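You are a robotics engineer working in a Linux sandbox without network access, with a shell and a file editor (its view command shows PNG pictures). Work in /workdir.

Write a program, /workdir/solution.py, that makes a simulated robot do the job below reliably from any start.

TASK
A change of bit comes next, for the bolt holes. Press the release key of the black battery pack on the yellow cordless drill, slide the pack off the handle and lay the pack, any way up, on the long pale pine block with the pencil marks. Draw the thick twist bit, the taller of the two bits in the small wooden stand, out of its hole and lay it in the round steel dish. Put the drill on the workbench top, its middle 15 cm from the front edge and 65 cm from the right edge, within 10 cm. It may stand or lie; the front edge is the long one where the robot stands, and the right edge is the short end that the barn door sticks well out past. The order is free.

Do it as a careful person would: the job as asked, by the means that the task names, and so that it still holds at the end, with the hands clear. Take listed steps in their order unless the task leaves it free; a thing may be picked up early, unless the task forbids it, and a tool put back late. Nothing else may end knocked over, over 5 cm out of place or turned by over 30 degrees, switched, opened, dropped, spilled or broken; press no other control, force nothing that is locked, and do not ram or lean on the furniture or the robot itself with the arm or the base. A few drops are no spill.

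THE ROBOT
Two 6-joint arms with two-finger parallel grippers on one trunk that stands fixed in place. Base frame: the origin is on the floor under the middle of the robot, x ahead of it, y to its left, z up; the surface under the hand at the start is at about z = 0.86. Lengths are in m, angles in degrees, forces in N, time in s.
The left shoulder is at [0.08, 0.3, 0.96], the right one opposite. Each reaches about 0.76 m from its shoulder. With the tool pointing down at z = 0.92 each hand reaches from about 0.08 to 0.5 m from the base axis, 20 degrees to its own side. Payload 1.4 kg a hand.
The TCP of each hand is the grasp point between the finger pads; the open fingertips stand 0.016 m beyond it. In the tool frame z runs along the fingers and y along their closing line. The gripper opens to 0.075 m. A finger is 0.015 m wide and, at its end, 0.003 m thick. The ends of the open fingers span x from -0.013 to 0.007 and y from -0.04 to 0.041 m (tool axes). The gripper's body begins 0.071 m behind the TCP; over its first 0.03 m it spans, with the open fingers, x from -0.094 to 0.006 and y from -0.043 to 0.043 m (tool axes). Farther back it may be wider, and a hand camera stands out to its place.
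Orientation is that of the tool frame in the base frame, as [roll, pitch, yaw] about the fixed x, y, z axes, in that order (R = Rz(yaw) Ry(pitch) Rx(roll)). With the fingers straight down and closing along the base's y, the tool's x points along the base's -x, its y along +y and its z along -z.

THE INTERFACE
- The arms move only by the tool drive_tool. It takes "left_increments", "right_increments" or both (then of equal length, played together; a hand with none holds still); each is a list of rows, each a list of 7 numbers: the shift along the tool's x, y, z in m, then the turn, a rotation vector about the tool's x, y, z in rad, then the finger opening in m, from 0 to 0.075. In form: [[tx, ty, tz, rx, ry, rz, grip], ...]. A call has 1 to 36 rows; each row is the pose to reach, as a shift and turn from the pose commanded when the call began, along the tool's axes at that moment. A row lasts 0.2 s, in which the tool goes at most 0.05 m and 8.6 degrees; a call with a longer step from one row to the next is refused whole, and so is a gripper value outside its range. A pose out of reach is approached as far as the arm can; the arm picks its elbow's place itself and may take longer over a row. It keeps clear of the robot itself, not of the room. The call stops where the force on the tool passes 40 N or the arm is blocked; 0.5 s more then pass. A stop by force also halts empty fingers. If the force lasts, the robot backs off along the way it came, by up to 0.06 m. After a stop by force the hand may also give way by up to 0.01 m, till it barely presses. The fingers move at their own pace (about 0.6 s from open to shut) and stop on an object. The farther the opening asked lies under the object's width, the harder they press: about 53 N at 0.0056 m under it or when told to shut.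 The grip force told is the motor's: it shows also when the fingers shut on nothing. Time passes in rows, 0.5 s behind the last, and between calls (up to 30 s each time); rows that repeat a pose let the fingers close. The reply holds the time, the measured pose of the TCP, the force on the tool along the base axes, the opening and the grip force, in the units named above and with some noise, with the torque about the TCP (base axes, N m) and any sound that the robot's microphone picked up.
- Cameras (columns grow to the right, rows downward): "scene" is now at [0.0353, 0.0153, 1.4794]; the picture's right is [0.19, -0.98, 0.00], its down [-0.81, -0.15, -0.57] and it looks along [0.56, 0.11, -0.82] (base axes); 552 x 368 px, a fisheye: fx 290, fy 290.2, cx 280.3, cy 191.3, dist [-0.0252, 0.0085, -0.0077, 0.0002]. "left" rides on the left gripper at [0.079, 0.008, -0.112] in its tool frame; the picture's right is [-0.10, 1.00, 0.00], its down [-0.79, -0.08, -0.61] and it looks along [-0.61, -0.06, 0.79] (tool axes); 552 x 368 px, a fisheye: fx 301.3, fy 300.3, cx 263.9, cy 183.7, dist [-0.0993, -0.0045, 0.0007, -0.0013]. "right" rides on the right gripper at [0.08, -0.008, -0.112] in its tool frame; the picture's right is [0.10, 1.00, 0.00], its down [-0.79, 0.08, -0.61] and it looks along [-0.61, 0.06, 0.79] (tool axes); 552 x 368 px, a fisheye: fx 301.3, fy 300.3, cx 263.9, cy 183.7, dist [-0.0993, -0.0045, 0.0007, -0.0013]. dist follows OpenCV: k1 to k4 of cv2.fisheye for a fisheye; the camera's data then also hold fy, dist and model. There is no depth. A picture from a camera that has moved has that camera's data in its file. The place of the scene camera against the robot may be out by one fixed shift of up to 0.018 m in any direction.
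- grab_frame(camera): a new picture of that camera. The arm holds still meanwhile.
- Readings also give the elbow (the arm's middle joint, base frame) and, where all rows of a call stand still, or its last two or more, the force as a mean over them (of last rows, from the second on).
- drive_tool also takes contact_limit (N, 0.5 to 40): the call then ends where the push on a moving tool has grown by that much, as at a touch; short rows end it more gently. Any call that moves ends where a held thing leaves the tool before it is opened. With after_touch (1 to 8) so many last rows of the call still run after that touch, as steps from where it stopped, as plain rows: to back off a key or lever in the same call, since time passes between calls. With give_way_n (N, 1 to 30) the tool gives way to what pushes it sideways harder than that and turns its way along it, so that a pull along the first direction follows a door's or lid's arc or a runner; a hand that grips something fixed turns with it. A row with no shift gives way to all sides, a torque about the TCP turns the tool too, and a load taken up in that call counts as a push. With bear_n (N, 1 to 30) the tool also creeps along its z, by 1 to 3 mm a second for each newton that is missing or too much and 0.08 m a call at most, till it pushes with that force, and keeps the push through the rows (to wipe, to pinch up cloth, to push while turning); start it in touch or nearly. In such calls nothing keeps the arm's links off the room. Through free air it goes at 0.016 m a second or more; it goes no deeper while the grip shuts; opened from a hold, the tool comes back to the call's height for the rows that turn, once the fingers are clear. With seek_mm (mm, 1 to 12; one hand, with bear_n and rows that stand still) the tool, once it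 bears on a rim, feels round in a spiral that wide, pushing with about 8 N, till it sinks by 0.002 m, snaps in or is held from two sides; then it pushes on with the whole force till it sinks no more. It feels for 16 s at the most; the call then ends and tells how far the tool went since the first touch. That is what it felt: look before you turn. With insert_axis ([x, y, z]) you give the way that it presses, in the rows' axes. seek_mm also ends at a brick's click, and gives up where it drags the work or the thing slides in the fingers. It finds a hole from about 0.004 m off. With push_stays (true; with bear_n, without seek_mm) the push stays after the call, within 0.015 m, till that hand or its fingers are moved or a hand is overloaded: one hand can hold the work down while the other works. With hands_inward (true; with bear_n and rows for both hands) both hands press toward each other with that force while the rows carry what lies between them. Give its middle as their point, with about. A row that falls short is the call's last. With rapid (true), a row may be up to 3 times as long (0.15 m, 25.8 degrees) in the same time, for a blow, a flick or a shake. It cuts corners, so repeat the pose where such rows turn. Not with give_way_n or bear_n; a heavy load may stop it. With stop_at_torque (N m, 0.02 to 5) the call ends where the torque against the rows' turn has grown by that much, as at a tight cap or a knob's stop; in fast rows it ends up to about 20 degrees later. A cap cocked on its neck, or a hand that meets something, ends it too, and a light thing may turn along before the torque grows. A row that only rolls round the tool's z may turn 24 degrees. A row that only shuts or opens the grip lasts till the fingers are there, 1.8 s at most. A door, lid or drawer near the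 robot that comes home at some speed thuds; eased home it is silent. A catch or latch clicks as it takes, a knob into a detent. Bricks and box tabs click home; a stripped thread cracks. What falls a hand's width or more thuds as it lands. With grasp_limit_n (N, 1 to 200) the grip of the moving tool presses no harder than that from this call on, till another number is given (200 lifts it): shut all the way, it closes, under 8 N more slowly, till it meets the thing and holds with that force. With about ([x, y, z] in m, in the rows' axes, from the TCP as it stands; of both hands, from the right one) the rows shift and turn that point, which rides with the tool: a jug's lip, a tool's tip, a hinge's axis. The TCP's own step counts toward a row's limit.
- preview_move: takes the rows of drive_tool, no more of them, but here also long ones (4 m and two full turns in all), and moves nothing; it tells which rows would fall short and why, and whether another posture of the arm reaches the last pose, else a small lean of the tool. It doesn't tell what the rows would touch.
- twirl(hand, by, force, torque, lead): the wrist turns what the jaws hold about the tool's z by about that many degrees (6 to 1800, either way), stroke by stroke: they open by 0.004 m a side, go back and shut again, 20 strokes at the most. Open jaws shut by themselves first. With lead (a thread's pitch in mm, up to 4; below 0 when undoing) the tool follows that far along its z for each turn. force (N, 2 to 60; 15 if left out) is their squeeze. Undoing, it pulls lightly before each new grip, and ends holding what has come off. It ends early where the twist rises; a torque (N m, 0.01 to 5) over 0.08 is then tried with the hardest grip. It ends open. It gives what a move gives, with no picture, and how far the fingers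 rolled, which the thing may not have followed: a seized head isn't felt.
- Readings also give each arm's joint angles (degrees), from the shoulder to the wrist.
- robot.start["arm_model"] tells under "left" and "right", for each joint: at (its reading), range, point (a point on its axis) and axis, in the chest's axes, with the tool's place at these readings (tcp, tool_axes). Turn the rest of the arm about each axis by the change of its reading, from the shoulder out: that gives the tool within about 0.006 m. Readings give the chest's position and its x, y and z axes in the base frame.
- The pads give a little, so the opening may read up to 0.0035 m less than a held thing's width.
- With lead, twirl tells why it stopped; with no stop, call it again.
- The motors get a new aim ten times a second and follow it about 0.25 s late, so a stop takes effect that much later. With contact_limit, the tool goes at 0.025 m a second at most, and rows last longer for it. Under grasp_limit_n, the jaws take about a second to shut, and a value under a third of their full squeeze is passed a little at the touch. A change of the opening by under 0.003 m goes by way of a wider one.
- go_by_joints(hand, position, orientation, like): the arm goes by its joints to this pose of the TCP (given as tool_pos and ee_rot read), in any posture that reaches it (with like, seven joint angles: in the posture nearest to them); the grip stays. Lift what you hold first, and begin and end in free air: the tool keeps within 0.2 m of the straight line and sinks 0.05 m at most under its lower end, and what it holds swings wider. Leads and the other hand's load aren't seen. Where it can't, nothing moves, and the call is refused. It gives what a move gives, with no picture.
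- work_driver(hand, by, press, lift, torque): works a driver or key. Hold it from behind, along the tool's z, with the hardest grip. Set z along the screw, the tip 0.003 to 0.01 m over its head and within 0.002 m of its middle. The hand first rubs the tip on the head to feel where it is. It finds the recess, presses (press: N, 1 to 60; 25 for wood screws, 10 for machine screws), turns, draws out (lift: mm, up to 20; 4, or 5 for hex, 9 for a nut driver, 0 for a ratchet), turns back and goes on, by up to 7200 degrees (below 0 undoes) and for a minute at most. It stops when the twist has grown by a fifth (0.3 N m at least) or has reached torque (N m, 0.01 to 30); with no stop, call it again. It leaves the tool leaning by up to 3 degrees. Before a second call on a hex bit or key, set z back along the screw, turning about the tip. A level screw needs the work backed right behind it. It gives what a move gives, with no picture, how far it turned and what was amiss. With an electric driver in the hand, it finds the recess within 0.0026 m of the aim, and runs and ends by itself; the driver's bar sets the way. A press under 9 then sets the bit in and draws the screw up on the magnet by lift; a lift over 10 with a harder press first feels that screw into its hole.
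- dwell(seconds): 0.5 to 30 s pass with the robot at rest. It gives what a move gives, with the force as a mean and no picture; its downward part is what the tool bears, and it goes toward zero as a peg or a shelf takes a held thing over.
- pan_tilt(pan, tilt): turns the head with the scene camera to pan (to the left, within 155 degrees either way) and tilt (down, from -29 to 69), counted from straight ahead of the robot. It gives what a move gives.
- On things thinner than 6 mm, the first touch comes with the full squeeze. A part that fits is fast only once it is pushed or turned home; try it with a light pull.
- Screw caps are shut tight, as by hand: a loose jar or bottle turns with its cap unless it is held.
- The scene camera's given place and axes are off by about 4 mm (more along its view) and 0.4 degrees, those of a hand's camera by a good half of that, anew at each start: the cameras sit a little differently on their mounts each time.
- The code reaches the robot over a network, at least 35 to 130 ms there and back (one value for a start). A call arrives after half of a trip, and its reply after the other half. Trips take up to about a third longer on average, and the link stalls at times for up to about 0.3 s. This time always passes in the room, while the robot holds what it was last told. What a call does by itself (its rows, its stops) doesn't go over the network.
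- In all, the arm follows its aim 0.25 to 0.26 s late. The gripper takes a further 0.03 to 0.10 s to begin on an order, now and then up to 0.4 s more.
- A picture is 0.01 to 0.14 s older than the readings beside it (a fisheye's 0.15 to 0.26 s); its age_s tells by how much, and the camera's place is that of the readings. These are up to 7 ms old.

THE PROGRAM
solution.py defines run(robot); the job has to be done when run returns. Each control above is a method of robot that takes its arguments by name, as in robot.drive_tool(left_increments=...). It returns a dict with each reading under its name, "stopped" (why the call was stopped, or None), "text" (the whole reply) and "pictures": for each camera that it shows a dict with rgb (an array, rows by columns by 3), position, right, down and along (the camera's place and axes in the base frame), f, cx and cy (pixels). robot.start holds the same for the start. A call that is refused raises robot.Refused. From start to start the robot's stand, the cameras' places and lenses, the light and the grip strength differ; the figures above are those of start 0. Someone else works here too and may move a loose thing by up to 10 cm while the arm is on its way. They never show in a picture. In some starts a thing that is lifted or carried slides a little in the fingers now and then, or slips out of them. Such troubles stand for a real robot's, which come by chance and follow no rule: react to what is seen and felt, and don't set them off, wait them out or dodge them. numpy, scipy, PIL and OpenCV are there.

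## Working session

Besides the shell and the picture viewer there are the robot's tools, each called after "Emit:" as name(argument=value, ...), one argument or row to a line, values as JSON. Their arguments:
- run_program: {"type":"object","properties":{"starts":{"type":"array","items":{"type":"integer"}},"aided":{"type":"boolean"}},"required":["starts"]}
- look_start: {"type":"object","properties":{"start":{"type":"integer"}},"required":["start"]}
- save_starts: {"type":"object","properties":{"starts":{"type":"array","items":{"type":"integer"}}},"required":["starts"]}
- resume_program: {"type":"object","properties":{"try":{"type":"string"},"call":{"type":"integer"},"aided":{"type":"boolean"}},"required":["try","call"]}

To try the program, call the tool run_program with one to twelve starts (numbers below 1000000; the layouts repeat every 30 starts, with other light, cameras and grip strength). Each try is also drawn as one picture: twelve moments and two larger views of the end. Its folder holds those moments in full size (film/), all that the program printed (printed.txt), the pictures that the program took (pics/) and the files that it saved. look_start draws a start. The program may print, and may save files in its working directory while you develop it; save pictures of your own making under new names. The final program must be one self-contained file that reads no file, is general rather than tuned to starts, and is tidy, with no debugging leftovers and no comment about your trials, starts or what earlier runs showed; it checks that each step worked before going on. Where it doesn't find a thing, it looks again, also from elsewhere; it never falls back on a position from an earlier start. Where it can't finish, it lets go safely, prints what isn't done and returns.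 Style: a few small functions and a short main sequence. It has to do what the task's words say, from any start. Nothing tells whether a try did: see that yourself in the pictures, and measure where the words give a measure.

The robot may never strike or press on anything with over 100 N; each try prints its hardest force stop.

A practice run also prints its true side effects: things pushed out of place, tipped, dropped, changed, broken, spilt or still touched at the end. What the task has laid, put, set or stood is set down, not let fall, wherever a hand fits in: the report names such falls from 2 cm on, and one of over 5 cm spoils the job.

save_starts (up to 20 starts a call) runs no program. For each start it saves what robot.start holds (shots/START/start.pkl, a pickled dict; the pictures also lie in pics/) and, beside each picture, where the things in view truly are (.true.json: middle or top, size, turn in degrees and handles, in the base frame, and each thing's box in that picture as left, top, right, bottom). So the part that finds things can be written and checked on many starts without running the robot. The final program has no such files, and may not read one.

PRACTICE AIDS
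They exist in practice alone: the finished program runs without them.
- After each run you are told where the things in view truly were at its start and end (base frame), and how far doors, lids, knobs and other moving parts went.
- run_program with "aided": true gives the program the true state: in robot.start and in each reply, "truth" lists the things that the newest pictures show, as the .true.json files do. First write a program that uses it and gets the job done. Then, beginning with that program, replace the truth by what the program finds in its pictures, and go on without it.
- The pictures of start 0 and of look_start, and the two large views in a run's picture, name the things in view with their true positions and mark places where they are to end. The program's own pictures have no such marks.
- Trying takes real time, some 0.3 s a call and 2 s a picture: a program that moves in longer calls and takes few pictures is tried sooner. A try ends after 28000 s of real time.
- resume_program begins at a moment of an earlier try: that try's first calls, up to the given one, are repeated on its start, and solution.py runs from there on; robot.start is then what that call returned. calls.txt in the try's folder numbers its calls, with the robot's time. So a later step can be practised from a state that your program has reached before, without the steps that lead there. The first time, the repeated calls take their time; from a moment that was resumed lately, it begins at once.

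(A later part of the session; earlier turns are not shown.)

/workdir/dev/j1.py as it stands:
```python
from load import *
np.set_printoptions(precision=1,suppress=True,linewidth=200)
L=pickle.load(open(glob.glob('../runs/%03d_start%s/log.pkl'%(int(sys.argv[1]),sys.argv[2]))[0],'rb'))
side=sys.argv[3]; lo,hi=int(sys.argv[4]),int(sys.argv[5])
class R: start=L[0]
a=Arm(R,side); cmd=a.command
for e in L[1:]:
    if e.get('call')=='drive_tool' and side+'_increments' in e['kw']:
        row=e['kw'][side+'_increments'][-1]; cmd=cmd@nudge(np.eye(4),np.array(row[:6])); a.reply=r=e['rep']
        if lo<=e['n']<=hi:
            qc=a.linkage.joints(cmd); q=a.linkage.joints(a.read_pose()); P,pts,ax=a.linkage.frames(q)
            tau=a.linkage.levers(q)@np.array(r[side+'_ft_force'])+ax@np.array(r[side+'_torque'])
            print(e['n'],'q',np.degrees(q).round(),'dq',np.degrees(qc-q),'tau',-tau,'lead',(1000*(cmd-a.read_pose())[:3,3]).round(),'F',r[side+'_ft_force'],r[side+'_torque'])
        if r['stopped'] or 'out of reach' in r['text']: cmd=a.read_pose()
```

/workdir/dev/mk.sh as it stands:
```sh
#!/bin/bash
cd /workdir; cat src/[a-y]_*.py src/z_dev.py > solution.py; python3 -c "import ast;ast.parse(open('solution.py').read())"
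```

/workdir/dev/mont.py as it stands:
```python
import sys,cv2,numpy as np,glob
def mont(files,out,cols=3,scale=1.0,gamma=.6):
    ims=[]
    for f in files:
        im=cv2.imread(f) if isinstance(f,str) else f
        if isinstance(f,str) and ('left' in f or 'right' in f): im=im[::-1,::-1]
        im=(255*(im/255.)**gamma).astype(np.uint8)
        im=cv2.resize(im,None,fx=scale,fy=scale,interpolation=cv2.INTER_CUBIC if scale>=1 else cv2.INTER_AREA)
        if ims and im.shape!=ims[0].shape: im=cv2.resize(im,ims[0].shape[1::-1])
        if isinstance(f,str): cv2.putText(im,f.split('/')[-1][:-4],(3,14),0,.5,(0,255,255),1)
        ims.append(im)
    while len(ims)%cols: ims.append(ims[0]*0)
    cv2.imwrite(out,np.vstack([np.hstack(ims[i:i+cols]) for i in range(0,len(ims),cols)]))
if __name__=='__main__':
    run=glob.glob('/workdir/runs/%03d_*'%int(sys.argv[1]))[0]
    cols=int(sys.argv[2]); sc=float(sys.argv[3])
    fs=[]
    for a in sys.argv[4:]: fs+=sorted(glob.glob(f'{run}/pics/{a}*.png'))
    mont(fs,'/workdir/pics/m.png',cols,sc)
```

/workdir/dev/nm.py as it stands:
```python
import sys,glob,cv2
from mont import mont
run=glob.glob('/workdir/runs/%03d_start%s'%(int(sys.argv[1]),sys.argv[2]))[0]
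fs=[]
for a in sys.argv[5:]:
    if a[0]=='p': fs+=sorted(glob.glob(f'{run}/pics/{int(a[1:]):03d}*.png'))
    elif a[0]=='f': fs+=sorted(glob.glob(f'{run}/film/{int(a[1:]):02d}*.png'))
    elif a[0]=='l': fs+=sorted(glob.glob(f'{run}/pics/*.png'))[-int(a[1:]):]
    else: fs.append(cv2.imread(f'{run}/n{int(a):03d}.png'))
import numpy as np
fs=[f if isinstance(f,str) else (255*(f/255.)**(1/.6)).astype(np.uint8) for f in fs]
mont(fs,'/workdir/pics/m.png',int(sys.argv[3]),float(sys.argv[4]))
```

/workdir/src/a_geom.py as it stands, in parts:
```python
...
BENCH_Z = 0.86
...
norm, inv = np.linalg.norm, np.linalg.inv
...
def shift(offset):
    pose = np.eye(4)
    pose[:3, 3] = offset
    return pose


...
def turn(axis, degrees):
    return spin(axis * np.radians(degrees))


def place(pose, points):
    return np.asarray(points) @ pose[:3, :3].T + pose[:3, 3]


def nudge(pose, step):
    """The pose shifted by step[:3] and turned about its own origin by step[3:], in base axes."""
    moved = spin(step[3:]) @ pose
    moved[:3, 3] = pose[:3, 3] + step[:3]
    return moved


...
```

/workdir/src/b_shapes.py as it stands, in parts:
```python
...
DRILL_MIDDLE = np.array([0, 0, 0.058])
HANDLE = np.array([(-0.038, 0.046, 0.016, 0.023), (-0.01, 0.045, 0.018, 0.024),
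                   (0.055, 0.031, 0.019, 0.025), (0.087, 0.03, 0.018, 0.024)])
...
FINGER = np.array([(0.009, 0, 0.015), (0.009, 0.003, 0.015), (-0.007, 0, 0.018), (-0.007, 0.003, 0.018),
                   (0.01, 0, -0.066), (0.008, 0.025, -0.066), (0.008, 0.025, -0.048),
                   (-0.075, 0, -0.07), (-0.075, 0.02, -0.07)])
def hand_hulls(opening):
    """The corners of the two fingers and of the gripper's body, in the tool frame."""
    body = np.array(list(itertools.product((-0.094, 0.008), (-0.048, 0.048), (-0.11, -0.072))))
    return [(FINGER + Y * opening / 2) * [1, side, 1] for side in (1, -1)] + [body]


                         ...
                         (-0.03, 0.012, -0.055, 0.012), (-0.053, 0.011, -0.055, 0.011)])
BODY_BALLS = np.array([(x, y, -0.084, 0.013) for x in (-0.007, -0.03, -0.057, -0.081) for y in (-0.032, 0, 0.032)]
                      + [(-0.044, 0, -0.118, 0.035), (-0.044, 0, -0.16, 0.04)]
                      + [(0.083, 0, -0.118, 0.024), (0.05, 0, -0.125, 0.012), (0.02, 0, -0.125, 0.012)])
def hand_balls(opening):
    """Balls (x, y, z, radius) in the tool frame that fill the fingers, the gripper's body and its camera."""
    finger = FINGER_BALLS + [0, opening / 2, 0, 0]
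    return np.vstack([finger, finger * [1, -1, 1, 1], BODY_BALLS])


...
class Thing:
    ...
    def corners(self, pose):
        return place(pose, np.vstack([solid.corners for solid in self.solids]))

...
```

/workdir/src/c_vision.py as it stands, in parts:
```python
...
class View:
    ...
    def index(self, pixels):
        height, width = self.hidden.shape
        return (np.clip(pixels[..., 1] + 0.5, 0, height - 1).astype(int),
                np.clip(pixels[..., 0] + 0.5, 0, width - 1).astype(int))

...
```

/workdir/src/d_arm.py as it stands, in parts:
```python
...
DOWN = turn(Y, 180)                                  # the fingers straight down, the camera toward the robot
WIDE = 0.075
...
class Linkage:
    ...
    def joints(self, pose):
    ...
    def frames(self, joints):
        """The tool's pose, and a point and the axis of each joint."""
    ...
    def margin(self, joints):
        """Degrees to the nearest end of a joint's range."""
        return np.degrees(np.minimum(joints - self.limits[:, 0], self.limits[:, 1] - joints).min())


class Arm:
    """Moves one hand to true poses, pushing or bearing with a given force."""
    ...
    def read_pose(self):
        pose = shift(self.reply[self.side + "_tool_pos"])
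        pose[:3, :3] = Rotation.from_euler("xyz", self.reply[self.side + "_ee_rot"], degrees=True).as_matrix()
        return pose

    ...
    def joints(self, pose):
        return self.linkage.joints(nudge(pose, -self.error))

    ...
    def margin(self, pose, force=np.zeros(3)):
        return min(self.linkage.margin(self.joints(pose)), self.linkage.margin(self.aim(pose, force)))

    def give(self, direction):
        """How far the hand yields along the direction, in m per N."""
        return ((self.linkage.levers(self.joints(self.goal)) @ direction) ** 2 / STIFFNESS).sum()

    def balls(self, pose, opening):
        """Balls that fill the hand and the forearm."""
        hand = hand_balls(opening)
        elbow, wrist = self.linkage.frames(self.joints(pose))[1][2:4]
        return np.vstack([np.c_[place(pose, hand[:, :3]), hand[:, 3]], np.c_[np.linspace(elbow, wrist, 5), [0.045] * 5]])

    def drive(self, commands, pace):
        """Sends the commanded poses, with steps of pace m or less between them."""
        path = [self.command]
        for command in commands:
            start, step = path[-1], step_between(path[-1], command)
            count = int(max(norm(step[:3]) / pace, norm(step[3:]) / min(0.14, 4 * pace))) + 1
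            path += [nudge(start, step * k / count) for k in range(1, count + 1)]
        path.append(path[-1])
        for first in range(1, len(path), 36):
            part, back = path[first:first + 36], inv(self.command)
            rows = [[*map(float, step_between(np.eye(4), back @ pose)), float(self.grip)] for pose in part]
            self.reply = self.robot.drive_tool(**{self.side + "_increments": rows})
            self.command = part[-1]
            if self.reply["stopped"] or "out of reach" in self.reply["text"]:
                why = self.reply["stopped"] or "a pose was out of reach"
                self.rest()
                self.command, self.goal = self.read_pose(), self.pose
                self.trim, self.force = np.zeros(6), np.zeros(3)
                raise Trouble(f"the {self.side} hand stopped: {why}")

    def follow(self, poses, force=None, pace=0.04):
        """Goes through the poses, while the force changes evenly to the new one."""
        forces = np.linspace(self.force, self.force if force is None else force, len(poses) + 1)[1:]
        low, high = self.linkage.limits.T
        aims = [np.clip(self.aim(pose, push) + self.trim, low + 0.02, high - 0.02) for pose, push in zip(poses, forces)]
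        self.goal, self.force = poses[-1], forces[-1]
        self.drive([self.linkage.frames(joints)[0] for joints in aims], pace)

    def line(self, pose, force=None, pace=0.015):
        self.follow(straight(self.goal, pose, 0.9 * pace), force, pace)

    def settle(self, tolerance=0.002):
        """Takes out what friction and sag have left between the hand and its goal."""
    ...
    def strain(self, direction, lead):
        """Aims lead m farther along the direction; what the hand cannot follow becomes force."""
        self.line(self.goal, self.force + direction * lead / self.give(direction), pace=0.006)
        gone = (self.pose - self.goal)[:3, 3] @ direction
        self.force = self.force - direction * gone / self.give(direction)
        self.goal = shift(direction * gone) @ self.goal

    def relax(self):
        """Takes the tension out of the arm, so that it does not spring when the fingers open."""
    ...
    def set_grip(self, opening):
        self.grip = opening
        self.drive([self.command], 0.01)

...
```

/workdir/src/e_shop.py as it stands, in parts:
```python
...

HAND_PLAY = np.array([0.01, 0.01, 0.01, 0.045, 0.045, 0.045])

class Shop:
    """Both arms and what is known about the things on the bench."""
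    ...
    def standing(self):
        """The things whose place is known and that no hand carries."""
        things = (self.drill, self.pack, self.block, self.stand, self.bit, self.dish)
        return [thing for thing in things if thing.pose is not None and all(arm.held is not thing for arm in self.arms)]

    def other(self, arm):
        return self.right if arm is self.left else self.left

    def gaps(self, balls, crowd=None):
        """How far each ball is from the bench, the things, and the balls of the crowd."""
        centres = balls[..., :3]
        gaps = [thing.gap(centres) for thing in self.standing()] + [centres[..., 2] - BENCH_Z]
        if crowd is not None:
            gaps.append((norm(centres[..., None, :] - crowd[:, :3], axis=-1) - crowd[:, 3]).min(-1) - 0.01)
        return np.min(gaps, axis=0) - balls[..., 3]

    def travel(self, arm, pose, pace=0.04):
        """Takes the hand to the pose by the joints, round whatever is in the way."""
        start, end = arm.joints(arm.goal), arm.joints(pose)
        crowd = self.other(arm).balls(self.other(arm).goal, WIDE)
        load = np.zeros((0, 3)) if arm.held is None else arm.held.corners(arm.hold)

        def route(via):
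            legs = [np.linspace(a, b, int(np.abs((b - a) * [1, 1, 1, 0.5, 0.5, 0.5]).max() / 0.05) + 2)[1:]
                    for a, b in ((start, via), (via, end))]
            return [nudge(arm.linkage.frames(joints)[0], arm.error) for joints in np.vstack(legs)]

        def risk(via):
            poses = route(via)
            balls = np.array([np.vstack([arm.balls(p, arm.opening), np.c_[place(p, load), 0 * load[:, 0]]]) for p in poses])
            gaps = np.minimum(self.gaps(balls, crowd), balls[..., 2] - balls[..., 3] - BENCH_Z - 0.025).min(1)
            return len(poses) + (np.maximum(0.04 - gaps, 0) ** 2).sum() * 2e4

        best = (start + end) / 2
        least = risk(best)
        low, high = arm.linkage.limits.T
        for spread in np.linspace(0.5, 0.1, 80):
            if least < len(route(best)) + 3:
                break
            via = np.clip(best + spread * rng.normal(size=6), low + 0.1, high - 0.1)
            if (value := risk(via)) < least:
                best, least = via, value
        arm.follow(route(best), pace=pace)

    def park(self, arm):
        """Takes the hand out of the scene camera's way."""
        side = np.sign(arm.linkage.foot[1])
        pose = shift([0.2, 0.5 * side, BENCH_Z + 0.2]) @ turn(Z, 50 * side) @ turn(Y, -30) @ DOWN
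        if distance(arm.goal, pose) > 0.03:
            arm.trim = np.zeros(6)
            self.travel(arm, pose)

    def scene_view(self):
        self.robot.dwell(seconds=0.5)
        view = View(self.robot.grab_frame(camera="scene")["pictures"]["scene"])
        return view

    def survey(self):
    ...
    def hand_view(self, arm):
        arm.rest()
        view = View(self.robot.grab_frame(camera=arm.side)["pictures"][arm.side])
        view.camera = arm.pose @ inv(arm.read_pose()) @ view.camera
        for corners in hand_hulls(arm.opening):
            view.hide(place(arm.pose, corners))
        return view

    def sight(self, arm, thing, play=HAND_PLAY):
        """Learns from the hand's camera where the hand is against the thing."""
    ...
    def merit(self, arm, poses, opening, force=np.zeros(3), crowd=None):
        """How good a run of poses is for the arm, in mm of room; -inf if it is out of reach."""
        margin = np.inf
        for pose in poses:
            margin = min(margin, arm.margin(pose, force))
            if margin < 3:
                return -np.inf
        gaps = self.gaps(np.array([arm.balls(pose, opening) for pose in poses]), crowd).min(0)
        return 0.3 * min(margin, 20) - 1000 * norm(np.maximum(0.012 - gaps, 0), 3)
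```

View /workdir/pics/m.png

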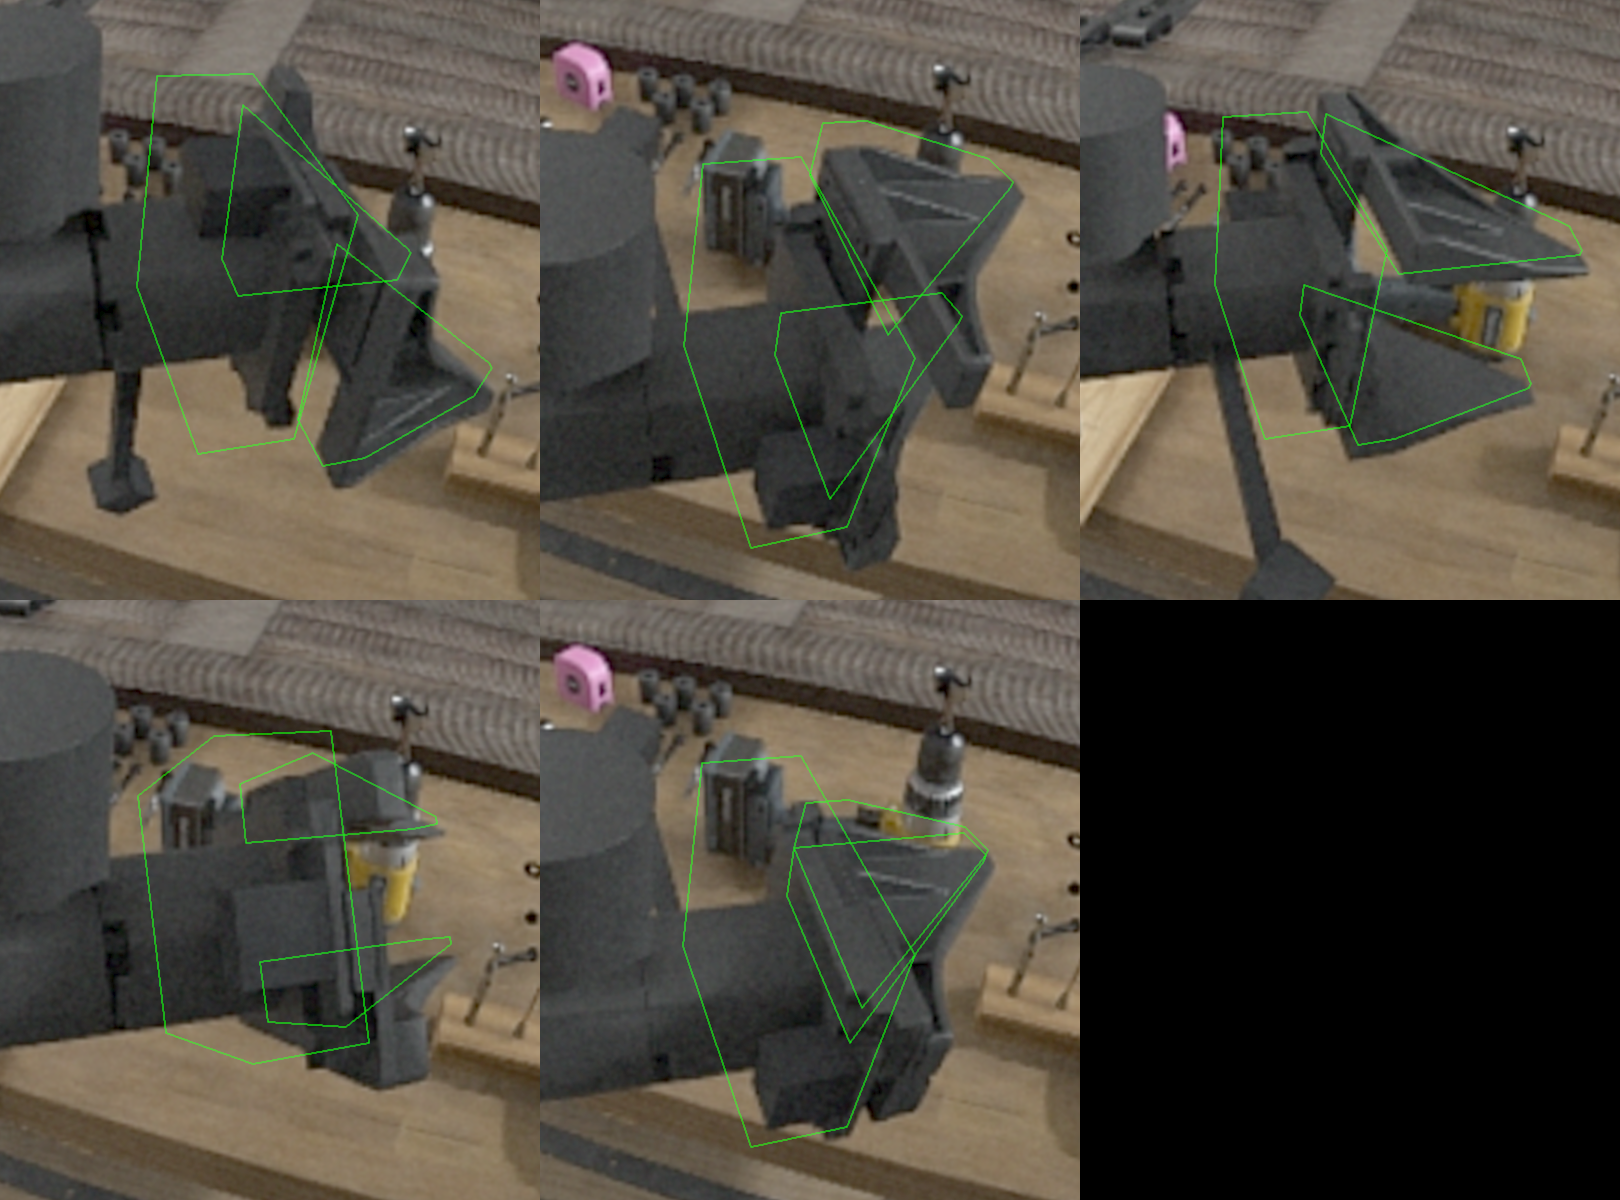

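```bash
cd /workdir; python3 - <<'E'
p='src/b_shapes.py'; s=open(p).read()
s=s.replace('''    return [(FINGER + Y * opening / 2) * [1, side, 1] for side in (1, -1)] + [body]
''','''    leg = np.array(list(itertools.product((-0.1, 0), (0, 0.025), (-0.075, -0.048))))
    return [(FINGER + Y * opening / 2) * [1, side, 1] for side in (1, -1)] + [leg + Y * opening / 2, body]
''').replace('''"""The corners of the two fingers and of the gripper's body, in the tool frame."""''','''"""The corners of the two fingers, the long leg of one, and the gripper's body, in the tool frame."""''')
s=s.replace('''[(x, y, -0.084, 0.013) for x in (-0.007, -0.03, -0.057, -0.081) for y in (-0.032, 0, 0.032)]''','''[(x, y, -0.076, 0.011) for x in (0, -0.03, -0.06, -0.09) for y in (-0.04, -0.013, 0.013, 0.04)]''')
s=s.replace('''    return np.vstack([finger, finger * [1, -1, 1, 1], BODY_BALLS])''','''    leg = [(x, opening / 2 + 0.012, -0.058, 0.013) for x in (-0.07, -0.093)]
    return np.vstack([finger, finger * [1, -1, 1, 1], leg, BODY_BALLS])''')
open(p,'w').write(s)
p='src/d_arm.py'; s=open(p).read()
s=s.replace('''        """Degrees to the nearest end of a joint's range."""
        return np.degrees(np.minimum(joints - self.limits[:, 0], self.limits[:, 1] - joints).min())
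''','''        """Degrees to the nearest end of a joint's range, or mm to the arm's full stretch if that is less."""
        stretch = 1000 * self.lengths[1:3].sum() * (1 - np.cos(joints[2] / 2))
        return min(stretch, np.degrees(np.minimum(joints - self.limits[:, 0], self.limits[:, 1] - joints).min()))
''')
open(p,'w').write(s)
p='src/e_shop.py'; s=open(p).read()
s=s.replace('''        gaps = self.gaps(np.array([arm.balls(pose, opening) for pose in poses]), crowd).min(0)
        return 0.3 * min(margin, 20) - 1000 * norm(np.maximum(0.012 - gaps, 0), 3)
''','''        balls = np.array([arm.balls(pose, opening) for pose in poses])
        wanted = np.where(balls[0, :, 3] < 0.007, 0.005, 0.025)
        return 0.5 * min(margin, 25) - 1000 * norm(np.maximum(wanted - self.gaps(balls, crowd).min(0), 0), 3)
''')
open(p,'w').write(s)
E
cat > src/f_task.py <<'E'
# ---------------------------------------------------------------- the steps

HANDLE_OPENING = 0.066
NO_FORCE = np.zeros(3)


def handle_grasps():
    """Tool poses in the drill's frame, across the handle, with the camera toward the head."""
    return [shift([0, y, np.interp(y, HANDLE[:, 0], HANDLE[:, 1]) + 0.003]) @ turn(Y, lean) @ turn(X, swing) @ DOWN @ turn(Z, -90)
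            for lean in range(-180, 180, 5) for swing, y in ((5, 0.016), (10, 0.018), (15, 0.02), (20, 0.023))]


def key_grasps():
    """Tool poses in the pack's frame that pinch its free end, with one finger on the release key."""
    return [shift([0, 0.125, 0.111]) @ turn(Y, lean) @ DOWN @ turn(Z, flip) @ shift([0.002, 0, -0.008])
            for lean in range(-70, 71, 5) for flip in (0, 180)]


def backed(pose, by):
    return pose @ shift(-by * Z)


def close_in(shop, arm, thing, grasp, opening, retreat):
    """Takes the open hand to the grasp (in the thing's frame) from the way of retreat, looking twice on the way."""
    arm.grip = opening
    shop.travel(arm, thing.pose @ shift(retreat) @ grasp)
    shop.sight(arm, thing)
    arm.line(thing.pose @ shift(0.45 * retreat) @ grasp)
    arm.settle(0.003)
    shop.sight(arm, thing, 0.4 * HAND_PLAY)
    arm.line(thing.pose @ shift(0.4 * retreat) @ grasp)
    arm.line(thing.pose @ grasp, pace=0.008)
    arm.settle(0.003)


def choose(shop, arms, thing, grasps, opening, force, crowd=None):
    options = [(shop.merit(arm, [backed(thing.pose @ grasp, by) for by in (0, 0.03, 0.11)], opening, force, crowd), arm, grasp)
               for arm in arms for grasp in grasps]
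    merit, arm, grasp = max(options, key=lambda item: item[0])
    print("choose", thing.name, arm.side, round(merit, 1), grasp.round(2)[:3].tolist())
    return arm, grasp


def run(robot):
    shop = Shop(robot)
    for arm in shop.arms:
        arm.line(shift(0.07 * Z) @ arm.goal, pace=0.03)
        shop.park(arm)
    shop.survey()
    drill = shop.drill
    target = place(shop.bench.pose, [0.15, 0.65, 0])
    arm, grasp = choose(shop, shop.arms, drill, handle_grasps(), HANDLE_OPENING, 6 * Z)
    close_in(shop, arm, drill, grasp, HANDLE_OPENING, -0.11 * grasp[:3, 2])
    shop.hand_view(arm)
    arm.set_grip(0)
    shop.hand_view(arm)
    start = arm.goal
    arm.held, arm.hold = drill, inv(arm.pose) @ drill.pose
    arm.line(arm.goal, 7 * Z)
    move = shift((target - place(drill.pose, DRILL_MIDDLE)) * [1, 1, 0])
    arm.line(move @ arm.goal, pace=0.008)
    shop.hand_view(arm)
    while arm.force[2] * arm.give(Z) < 0.07 and (arm.goal - start)[2, 3] < 0.02:
        arm.strain(Z, 0.012)
    shop.hand_view(arm)
    while arm.force[2] > 0:
        arm.strain(-Z, 0.015)
    arm.relax()
    arm.set_grip(HANDLE_OPENING)
    drill.pose, arm.held = move @ drill.pose, None
    shop.hand_view(arm)
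    arm.line(backed(arm.goal, 0.1))
    shop.park(arm)
    for thing in shop.standing():
        thing.pose = None
    shop.survey()
    arm, grasp = choose(shop, [shop.right], drill, handle_grasps(), HANDLE_OPENING, -9 * Z)
    close_in(shop, arm, drill, grasp, HANDLE_OPENING, -0.11 * grasp[:3, 2])
    shop.hand_view(arm)
    arm.set_grip(0)
    arm.line(arm.goal, -0.06 / arm.give(Z) * Z)
    shop.hand_view(arm)
    arm, grasp = choose(shop, [shop.left], drill, key_grasps(), WIDE, 15 * Z, arm.balls(arm.goal, arm.opening))
    close_in(shop, arm, drill, grasp, WIDE, -0.11 * grasp[:3, 2])
    shop.hand_view(arm)
    arm.set_grip(0)
    shop.hand_view(arm)
    start = arm.goal
    while arm.force[2] < 30 and (arm.goal - start)[2, 3] < 0.12:
        arm.strain(Z, 0.012)
    shop.hand_view(arm)
    shop.scene_view()
E
dev/mk.sh
```

```text
(no output)
```

Emit:
run_program(
  starts=[0],
  aided=true,
)

```text
start 0: the program ran to its end; ended at 100 s after 48 calls; force stops 0; side effects: none; picture: runs/010_start0/film.png
truly, at the start (base frame, m): cordless drill middle [0.72, 0.125, 0.918], turned -180.0 degrees; black battery pack middle [0.72, 0.249, 0.924], turned -180.0 degrees; pine test block middle [0.51, 0.39, 0.879], turned -90.0 degrees; 3/8 inch twist bit middle [0.58, -0.062, 0.933], turned 180.0 degrees; steel parts dish middle [0.535, -0.259, 0.88], turned 180.0 degrees; workbench top top [0.695, 0.39, 0.86], turned -180.0 degrees; bit stand middle [0.58, -0.11, 0.877], turned -90.0 degrees; 1/8 inch pilot bit middle [0.58, -0.11, 0.915], turned 180.0 degrees; hex bolt middle [0.682, -0.288, 0.888], turned -163.0 degrees; hex bolt middle [0.702, -0.223, 0.866], turned -109.0 degrees; hex bolt middle [0.703, -0.171, 0.866],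 turned 83.0 degrees; hex bolt middle [0.702, -0.104, 0.866], turned -143.0 degrees; hex nut middle [0.751, -0.194, 0.864], turned -134.0 degrees; flat washer middle [0.778, -0.161, 0.861], turned -125.0 degrees; hex nut middle [0.774, -0.122, 0.864], turned -111.0 degrees; flat washer middle [0.804, -0.189, 0.861], turned -136.0 degrees
truly, at the end (base frame, m): cordless drill middle [0.556, 0.091, 0.918], turned -178.0 degrees; black battery pack middle [0.552, 0.215, 0.924], turned -178.0 degrees; pine test block middle [0.51, 0.39, 0.879], turned -90.0 degrees; 3/8 inch twist bit middle [0.58, -0.062, 0.933], turned 180.0 degrees; steel parts dish middle [0.535, -0.259, 0.88], turned 180.0 degrees; workbench top top [0.695, 0.39, 0.86], turned -180.0 degrees
truly, parts that move: black battery pack release key turns from 0 (shut) to 9 (open) degrees: -0 at the start, -0 to -0 on the way, -0 at the end; drill trigger slides from 0 (shut) to 9 (open) mm: -0 at the start, -0 to -0 on the way, -0 at the end; drill direction switch slides from -5 (shut) to 5 (open) mm: 5 at the start, 5 to 5 on the way, 5 at the end; drill clutch collar turns from 0 (shut) to 240 (open) degrees: 0 at the start, 0 to 0 on the way, 0 at the end; drill chuck turns from 0 (shut) to 360 (open) degrees: 0 at the start, 0 to 0 on the way, 0 at the end; chuck sleeve turns from 0 (shut) to 180 (open) degrees: 0 at the start, 0 to 0 on the way, 0 at the end; drill gear slider slides from 0 (shut) to 12 (open) mm: -0 at the start, -0 to -0 on the way, -0 at the end
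ose_in
    shop.travel(arm, thing.pose @ shift(retreat) @ grasp)
    ~~~~~~~~~~~^^^^^^^^^^^^^^^^^^^^^^^^^^^^^^^^^^^^^^^^^^
  File "solution.py", line 672, in travel
    arm.follow(route(best), pace=pace)
    ~~~~~~~~~~^^^^^^^^^^^^^^^^^^^^^^^^
  File "solution.py", line 567, in follow
    self.drive([self.linkage.frames(joints)[0] for joints in aims], pace)
    ~~~~~~~~~~^^^^^^^^^^^^^^^^^^^^^^^^^^^^^^^^^^^^^^^^^^^^^^^^^^^^^^^^^^^
  File "solution.py", line 559, in drive
    raise Trouble(f"the {self.side} hand stopped: {why}")
<run_path>.Trouble: the right hand stopped: a pose was out of reach
```

```bash
cd /workdir; sed -n '9,90p' runs/010_start0/trace.txt | grep -v 'survey [pb]\|survey dish' | cut -c1-200
```

```text
choose drill left -17.8 [[0.21, -0.57, 0.79, 0.0], [-0.97, 0.0, 0.26, 0.02], [-0.15, -0.82, -0.55, 0.04]]
#8 t30 l [0.628 0.115 0.962] e[-2 1 1][0 1 -1] f[0 0 0] F[-6 3 0] o65.9
[5] sight drill [0.719 0.12  0.859] [-1. -0.  0.] 0.46 [-13  -8   6][-1.4  0.1 -2.3]
#11 t34 l [0.679 0.128 0.932] e[-2 -1 4][0 0 0] f[0 0 0] F[-6 2 0] o65.9
#12 t36 l [0.68 0.128 0.929] e[-1 -1 1][0 0 0] f[0 0 0] F[-9 3 0] o65.9
[6] sight drill [0.718 0.121 0.859] [-1.  0. -0.] 0.38 [ 1 -1 -4][ 0.5 -1.3  0.1]
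#15 t40 l [0.684 0.13 0.927] e[1 -1 2][0 -1 0] f[0 0 0] F[-7 2 0] o65.9
#16 t42 l [0.718 0.141 0.903] e[-1 -1 2][0 0 0] f[0 0 0] F[-8 2 0] o65.9
#19 t45 l [0.715 0.141 0.897] e[-4 -1 -4][0 1 0] f[0 0 0] F[-2 1 2] o50.8 D[720 125 918 180 1] P[720 249 924 180 1]
#22 t48 l [0.715 0.142 0.899] e[-3 0 -1][0 1 0] f[0 0 7] F[-6 1 -7] o50.4 D[720 125 918 -180 1] P[720 249 924 -180 1]
#23 t53 l [0.551 0.106 0.898] e[6 8 -2][-1 0 2] f[0 0 7] F[7 -2 -6] o50.0 D[557 91 918 -178 1] P[553 214 924 -178 1]
#26 t56 l [0.551 0.106 0.899] e[6 8 -1][-1 0 2] f[0 0 9] F[7 -1 -9] o50.0
#27 t57 l [0.55 0.106 0.899] e[5 8 1][-1 0 2] f[0 0 11] F[7 -1 -11] o50.0 P[551 214 924 -178 1]
#28 t58 l [0.549 0.106 0.9 ] e[4 9 1][-1 0 3] f[0 0 13] F[7 -3 -12] o50.0 D[555 91 918 -178 1]
#31 t61 l [0.548 0.107 0.899] e[3 9 -1][-1 0 3] f[0 0 10] F[7 -2 -9] o50.0 P[549 215 924 -177 1]
#32 t62 l [0.548 0.106 0.899] e[3 9 -1][-1 0 3] f[0 0 8] F[7 -3 -8] o50.0
#33 t64 l [0.548 0.106 0.898] e[3 8 0][0 0 2] f[0 0 6] F[3 -1 -4] o50.0
#34 t65 l [0.548 0.106 0.898] e[3 8 -1][0 0 2] f[0 0 4] F[2 0 -2] o50.0
#35 t66 l [0.547 0.106 0.897] e[3 8 -1][0 0 2] f[0 0 1] F[3 -1 1] o50.0
#36 t68 l [0.547 0.106 0.897] e[3 8 0][0 0 2] f[0 0 -1] F[2 -1 2] o50.0
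#37 t69 l [0.548 0.107 0.897] e[1 1 0][0 0 0] f[0 0 0] F[0 -1 1] o50.0
#38 t70 l [0.55 0.106 0.901] e[3 0 5][0 -1 0] f[0 0 0] F[2 -1 0] o65.9 P[552 215 924 -178 1]
#41 t74 l [0.467 0.077 0.945] e[-2 -1 -8][6 2 -5] f[0 0 0] F[5 -5 0] o65.9
#42 t82 l [0.265 0.447 1.084] e[65 -53 24][-10 -10 -3] f[0 0 0] F[1 0 0] o65.9
#43 t83 l [0.201 0.499 1.06 ] e[1 -1 0][-1 0 0] f[0 0 0] F[1 1 3] o65.9
[7] survey drill [0.55  0.085 0.859] [-1. -0.  1.] 0.47 0.64
choose drill right -10.3 [[0.2, -0.64, 0.74, 0.0], [-0.97, 0.0, 0.26, 0.02], [-0.17, -0.77, -0.62, 0.04]]
#47 t99 r [0.151 -0.272 1.066] e[-318 -349 97][56 22 -53] f[0 0 0] F[0 0 0] o65.9 ! ["right hand out of reach, approached as far as the arm can: row 22 (row 22: the arm can't take that pose from this 
Traceback (most recent call last):
  File "solution.py", line 878, in run
    try: _run(_Spy(robot))
         ~~~~^^^^^^^^^^^^^
  File "solution.py", line 812, in run
    close_in(shop, arm, drill, grasp, HANDLE_OPENING, -0.11 * grasp[:3, 2])
    ~~~~~~~~^^^^^^^^^^^^^^^^^^^^^^^^^^^^^^^^^^^^^^^^^^^^^^^^^^^^^^^^^^^^^^^
  File "solution.py", line 760, in close_in
    shop.travel(arm, thing.pose @ shift(retreat) @ grasp)
    ~~~~~~~~~~~^^^^^^^^^^^^^^^^^^^^^^^^^^^^^^^^^^^^^^^^^^
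  File "solution.py", line 672, in travel
    arm.follow(route(best), pace=pace)
    ~~~~~~~~~~^^^^^^^^^^^^^^^^^^^^^^^^
  File "solution.py", line 567, in follow
    self.drive([self.linkage.frames(joints)[0] for joints in aims], pace)
    ~~~~~~~~~~^^^^^^^^^^^^^^^^^^^^^^^^^^^^^^^^^^^^^^^^^^^^^^^^^^^^^^^^^^^
  File "solution.py", line 559, in drive
    raise Trouble(f"the {self.side} hand stopped: {why}")
<run_path>.Trouble: the right hand stopped: a pose was out of reach
```

```bash
cd /workdir; grep '#47' runs/010_start0/trace.txt | cut -c80-900; cd dev; python3 j1.py 10 0 left 37 43; cat > j2.py <<'E'
from load import *
np.set_printoptions(precision=3,suppress=True,linewidth=200)
L=pickle.load(open(glob.glob('../runs/%03d_start%s/log.pkl'%(int(sys.argv[1]),sys.argv[2]))[0],'rb'))
side=sys.argv[3]; n=int(sys.argv[4]); step=int(sys.argv[5])
class R: start=L[0]
a=Arm(R,side); cmd=a.command
for e in L[1:]:
    if e.get('call')=='drive_tool' and side+'_increments' in e['kw']:
        if e['n']==n:
            for k,row in list(enumerate(e['kw'][side+'_increments'],1))[::step]:
                p=cmd@nudge(np.eye(4),np.array(row[:6])); print(k,p[:3,3],np.degrees(a.linkage.joints(p)).round())
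            print(e['rep'][side+'_joint angles'])
        row=e['kw'][side+'_increments'][-1]; cmd=cmd@nudge(np.eye(4),np.array(row[:6])); a.reply=r=e['rep']
        if r['stopped'] or 'out of reach' in r['text']: cmd=a.read_pose()
E
python3 j2.py 10 0 right 47 2; python3 j2.py 10 0 left 42 3;  python3 nm.py 10 0 3 1 6 l5
```

```text
.9 ! ["right hand out of reach, approached as far as the arm can: row 22 (row 22: the arm can't take that pose from this posture; short by 0.018 m and 7.0 degrees)"]
37 q [ -28.   29.   94.   14.   39. -114.] dq [-0.1  0.   0.   0.  -0.1  0.2] tau [-0.   0.   0.1 -0.2 -0.   0. ] lead [-1. -1. -0.] F [0.4, -0.6, 0.8] [0.04, 0.43, 0.25]
38 q [ -28.   29.   94.   13.   40. -114.] dq [-0.1  0.2 -0.1  1.1 -0.2 -0. ] tau [-0.   0.4  0.9  0.5  0.   0.1] lead [-3. -0. -5.] F [2.2, -0.8, 0.4] [-0.02, -0.04, 0.02]
41 q [ -38.   15.  100.   30.   45. -117.] dq [-0.2 -0.5  0.1  0.5  0.8 -0.3] tau [ 1.2 -0.   1.8  1.1  0.6  0.2] lead [-1.  1.  3.] F [4.9, -5.2, -0.3] [-0.05, 0.04, -0.03]
42 q [ 42. -16.  84.  82.  -7. -12.] dq [-0.  -0.3  0.4 -0.5  0.6 -0.1] tau [ 0.2 -0.2 -0.1  0.1  0.1  0.1] lead [-0.  1. -1.] F [1.0, -0.3, -0.4] [-0.03, -0.02, 0.06]
43 q [ 53. -18.  90.  79.   1.   1.] dq [ 0.1 -0.6  0.7 -0.7  0.1  0.2] tau [0.  0.6 1.2 0.5 0.  0. ] lead [-1.  1. -0.] F [1.1, 1.0, 3.2] [-0.05, 0.01, 0.03]
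1 [ 0.206 -0.486  1.063] [-53. -23.  92.  80.   3.  -6.]
3 [ 0.214 -0.458  1.069] [-48. -27.  94.  81.   4.  -6.]
5 [ 0.219 -0.43   1.073] [-42. -32.  95.  82.   5.  -6.]
7 [ 0.219 -0.404  1.076] [-36. -36.  97.  84.   6.  -7.]
9 [ 0.216 -0.378  1.078] [-31. -40.  98.  85.   6.  -7.]
11 [ 0.211 -0.355  1.079] [-25. -44. 100.  86.   7.  -8.]
13 [ 0.202 -0.333  1.078] [-20. -49. 101.  87.   8.  -8.]
15 [ 0.191 -0.314  1.077] [-14. -53. 102.  88.   9.  -9.]
17 [ 0.179 -0.297  1.074] [ -8. -57. 104.  89.   9.  -9.]
19 [ 0.165 -0.283  1.07 ] [ -3. -61. 105.  90.  10.  -9.]
21 [ 0.151 -0.272  1.065] [  3. -65. 107.  92.  11. -10.]
23 [ 0.116 -0.29   1.058] [-109.  -42.  103.  150.   25. -148.]
25 [ 0.082 -0.309  1.051] [-111.  -39.  102.  146.   13. -159.]
27 [ 0.048 -0.328  1.044] [-115.  -38.  101.  140.    2. -173.]
29 [ 0.013 -0.346  1.037] [-122.  -39.  102.  131.   -8.  168.]
31 [-0.021 -0.365  1.03 ] [-133.  -42.  105.  117.  -14.  144.]
33 [-0.056 -0.384  1.023] [-147.  -45.  110.  101.  -11.  117.]
35 [-0.055 -0.381  1.006] [-147.  -42.  112.  101.  -12.  117.]
[-3.9, -64.8, 0.0, 120.0, 78.9, 74.3, -15.3]
1 [0.48  0.085 0.956] [ -37.   13.   97.   34.   40. -117.]
4 [0.476 0.081 0.994] [ -32.   10.   89.   46.   25. -113.]
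7 [0.457 0.082 1.041] [ -27.    6.   81.   57.    9. -105.]
10 [0.425 0.086 1.097] [-22.   3.  73.  69.  -6. -96.]
13 [0.38  0.094 1.159] [-17.  -0.  65.  81. -22. -88.]
16 [0.324 0.104 1.224] [-12.  -4.  56.  92. -37. -79.]
19 [0.323 0.14  1.227] [ -5.  -6.  57.  94. -39. -70.]
22 [0.343 0.193 1.198] [  3.  -8.  62.  92. -33. -59.]
25 [0.352 0.251 1.17 ] [ 12. -10.  67.  90. -27. -49.]
28 [0.348 0.311 1.143] [ 20. -11.  71.  87. -22. -39.]
31 [0.332 0.37  1.118] [ 28. -13.  76.  85. -16. -29.]
34 [0.302 0.425 1.095] [ 37. -15.  81.  83. -10. -19.]
[-42.2, -15.8, 0.0, 97.5, 67.8, 82.7, 11.8]
```

View /workdir/pics/m.png

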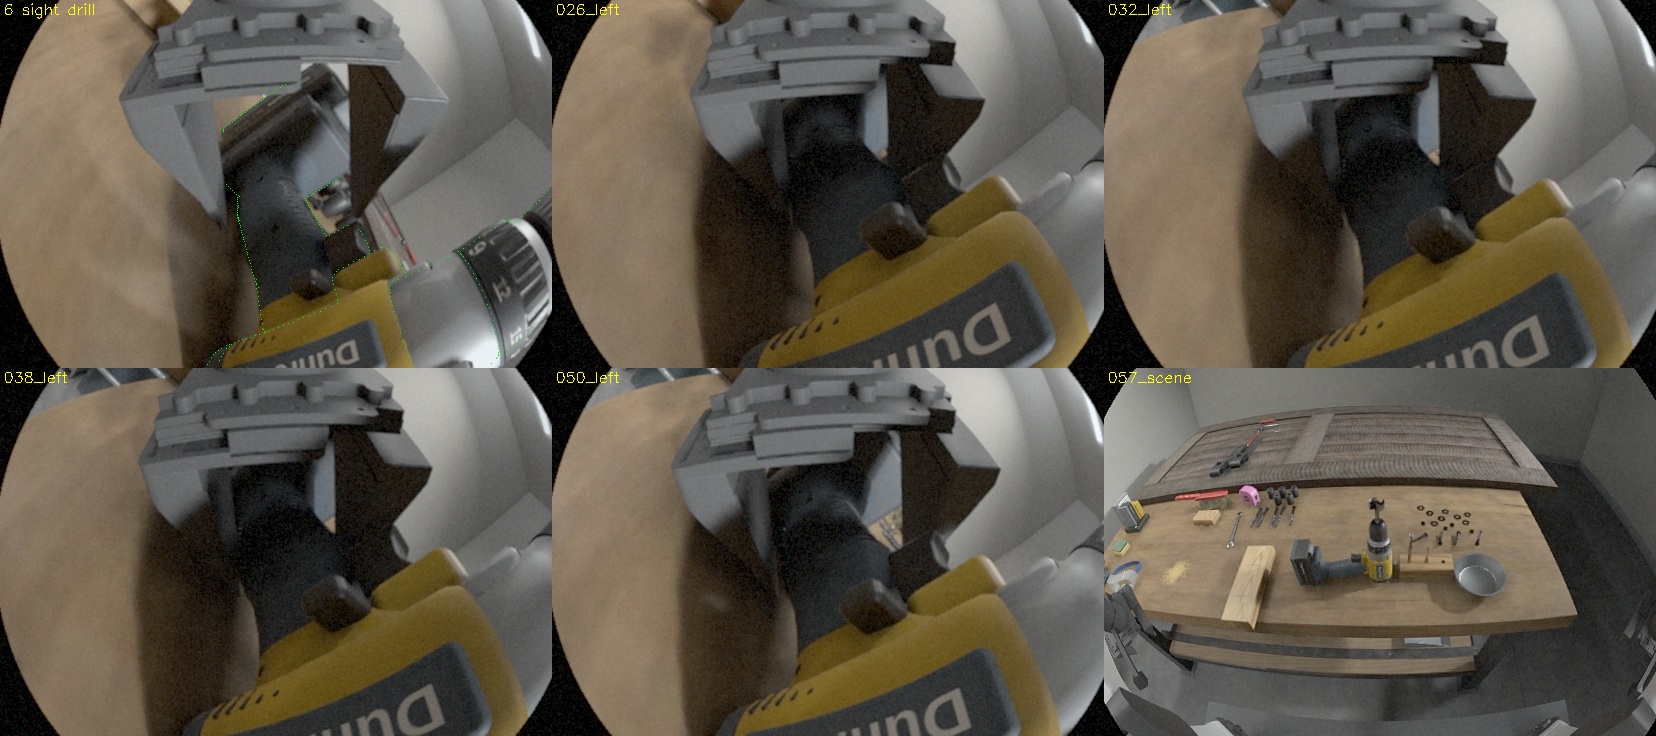

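```bash
cd /workdir; python3 - <<'E'
p='src/e_shop.py'; s=open(p).read()
a=s.index('    def travel('); b=s.index('    def park(')
s=s[:a]+'''    def travel(self, arm, pose, pace=0.04):
        """Takes the hand to the pose by the joints, over or round whatever is in the way."""
        crowd = self.other(arm).balls(self.other(arm).goal, WIDE)
        load = np.zeros((0, 3)) if arm.held is None else arm.held.corners(arm.hold)

        def gates(end):
            poses = [shift(up * Z) @ backed(end, back) for up in (0, 0.07, 0.16) for back in (0, 0.08)]
            return [end] + [gate for gate in poses[1:] if arm.margin(gate, arm.force) > 3]

        def cost(route):
            balls = np.array([np.vstack([arm.balls(p, arm.opening), np.c_[place(p, load), 0 * load[:, 0]]]) for p in route])
            gaps = np.minimum(self.gaps(balls, crowd), balls[..., 2] - balls[..., 3] - BENCH_Z - CLUTTER_HEIGHT)
            wanted = [np.minimum(0.06, gaps[k] + 0.2 * norm((balls - balls[k])[..., :3], axis=2)) for k in (0, -1)]
            return len(route) + 1000 * np.maximum(np.minimum(*wanted) - gaps, 0).max()

        routes = [arm.by_joints([arm.goal, first, last, pose]) for first in gates(arm.goal) for last in gates(pose)]
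        best = (np.inf, None)
        for route in sorted(routes, key=len):
            if len(route) < best[0]:
                best = min(best, (cost(route), route), key=lambda item: item[0])
        arm.follow(best[1], pace=pace)

'''+s[b:]
s=s.replace('HAND_PLAY =','CLUTTER_HEIGHT = 0.02\nHAND_PLAY =',1)
open(p,'w').write(s)
p='src/d_arm.py'; s=open(p).read()
s=s.replace('''    def drive(self''','''    def by_joints(self, poses):
        """The way through the poses on which each joint turns evenly."""
        stops = [self.joints(pose) for pose in poses]
        legs = [np.linspace(a, b, int(np.ceil(np.abs((b - a) * [1, 1, 1, 0.5, 0.5, 0.5]).max() / 0.06)), endpoint=False)
                for a, b in zip(stops, stops[1:])]
        return [nudge(self.linkage.frames(joints)[0], self.error) for joints in np.vstack(legs)] + [poses[-1]]

    def drive(self''')
open(p,'w').write(s)
p='src/a_geom.py'; s=open(p).read()
s=s.replace('''def place(pose''','''def backed(pose, by):
    return pose @ shift(-by * Z)


def place(pose''')
open(p,'w').write(s)
p='src/f_task.py'; s=open(p).read()
s=s.replace('''def backed(pose, by):
    return pose @ shift(-by * Z)


''','')
a=s.index("    target = place(shop.bench"); b=s.index("    arm, grasp = choose(shop, [shop.right]")
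s=s[:a]+s[b:]
s=s.replace("        arm.line(shift(0.07 * Z) @ arm.goal, pace=0.03)\n","")
open(p,'w').write(s)
E
dev/mk.sh; sed -n 40,46p runs/010_start0/calls.txt | cut -c1-100
```

```text
40 71.1 s grab_frame
41 73.5 s drive_tool
42 81.8 s drive_tool
43 83.3 s drive_tool
44 84.4 s pan_tilt
45 85.4 s dwell
46 85.5 s grab_frame
```

Emit:
resume_program(
  try="010_start0",
  call=43,
  aided=true,
)

```text
start 0: the program ran to its end; ended at 128 s after 22 calls; force stops 0; side effects: drill is still touched; picture: runs/011_start0/film.png
truly, at the start (base frame, m): cordless drill middle [0.72, 0.125, 0.918], turned -180.0 degrees; black battery pack middle [0.72, 0.249, 0.924], turned -180.0 degrees; pine test block middle [0.51, 0.39, 0.879], turned -90.0 degrees; 3/8 inch twist bit middle [0.58, -0.062, 0.933], turned 180.0 degrees; steel parts dish middle [0.535, -0.259, 0.88], turned 180.0 degrees; workbench top top [0.695, 0.39, 0.86], turned -180.0 degrees; bit stand middle [0.58, -0.11, 0.877], turned -90.0 degrees; 1/8 inch pilot bit middle [0.58, -0.11, 0.915], turned 180.0 degrees; hex bolt middle [0.682, -0.288, 0.888], turned -163.0 degrees; hex bolt middle [0.702, -0.223, 0.866], turned -109.0 degrees; hex bolt middle [0.703, -0.171, 0.866], turned 83.0 degrees; hex bolt middle [0.702, -0.104, 0.866], turned -143.0 degrees; hex nut middle [0.751, -0.194, 0.864], turned -134.0 degrees; flat washer middle [0.778, -0.161, 0.861], turned -125.0 degrees; hex nut middle [0.774, -0.122, 0.864], turned -111.0 degrees; flat washer middle [0.804, -0.189, 0.861], turned -136.0 degrees
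truly, at the end (base frame, m): cordless drill middle [0.556, 0.091, 0.918], turned -179.0 degrees; black battery pack middle [0.553, 0.215, 0.924], turned -179.0 degrees; pine test block middle [0.51, 0.39, 0.879], turned -90.0 degrees; 3/8 inch twist bit middle [0.58, -0.062, 0.933], turned 180.0 degrees; steel parts dish middle [0.535, -0.259, 0.88], turned 180.0 degrees; workbench top top [0.695, 0.39, 0.86], turned -180.0 degrees; drill trigger middle [0.556, 0.078, 0.935], slid to -0.0 (shut 0.0, open 0.009); drill direction switch middle [0.552, 0.055, 0.923], slid to 0.005 (shut -0.005, open 0.005); black battery pack release key middle [0.553, 0.193, 0.97], turned to -0.0 degrees (shut 0.0, open 9.0); drill clutch collar middle [0.558, 0.019, 0.992], turned to -0.0 degrees (shut 0.0, open 240.0); chuck sleeve middle [0.557, 0.02, 1.031], turned to -0.0 degrees (shut 0.0, open 180.0); 35 mm Forstner bit middle [0.557, 0.021, 1.074], turned -179.0 degrees; bit stand middle [0.58, -0.11, 0.877], turned -90.0 degrees; hex bolt middle [0.702, -0.104, 0.866], turned -143.0 degrees; lag screw middle [0.818, 0.331, 0.866], turned -83.0 degrees; hex bolt middle [0.702, -0.223, 0.866], turned -109.0 degrees
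truly, parts that move: black battery pack release key turns from 0 (shut) to 9 (open) degrees: -0 at the start, -0 to -0 on the way, -0 at the end; drill trigger slides from 0 (shut) to 9 (open) mm: -0 at the start, -0 to -0 on the way, -0 at the end; drill direction switch slides from -5 (shut) to 5 (open) mm: 5 at the start, 5 to 5 on the way, 5 at the end; drill clutch collar turns from 0 (shut) to 240 (open) degrees: 0 at the start, 0 to 0 on the way, -0 at the end; drill chuck turns from 0 (shut) to 360 (open) degrees: 0 at the start, 0 to 0 on the way, -0 at the end; chuck sleeve turns from 0 (shut) to 180 (open) degrees: 0 at the start, 0 to 0 on the way, -0 at the end; drill gear slider slides from 0 (shut) to 12 (open) mm: -0 at the start, -0 to -0 on the way, -0 at the end
Traceback (most recent call last):
  File "solution.py", line 853, in run
    try: _run(_Spy(robot))
         ~~~~^^^^^^^^^^^^^
  File "solution.py", line 793, in run
    close_in(shop, arm, drill, grasp, WIDE, -0.11 * grasp[:3, 2])
    ~~~~~~~~^^^^^^^^^^^^^^^^^^^^^^^^^^^^^^^^^^^^^^^^^^^^^^^^^^^^^
  File "solution.py", line 763, in close_in
    shop.sight(arm, thing)
    ~~~~~~~~~~^^^^^^^^^^^^
  File "solution.py", line 725, in sight
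    raise Trouble(f"the {thing.name} is not where it was")
<run_path>.Trouble: the drill is not where it was
```

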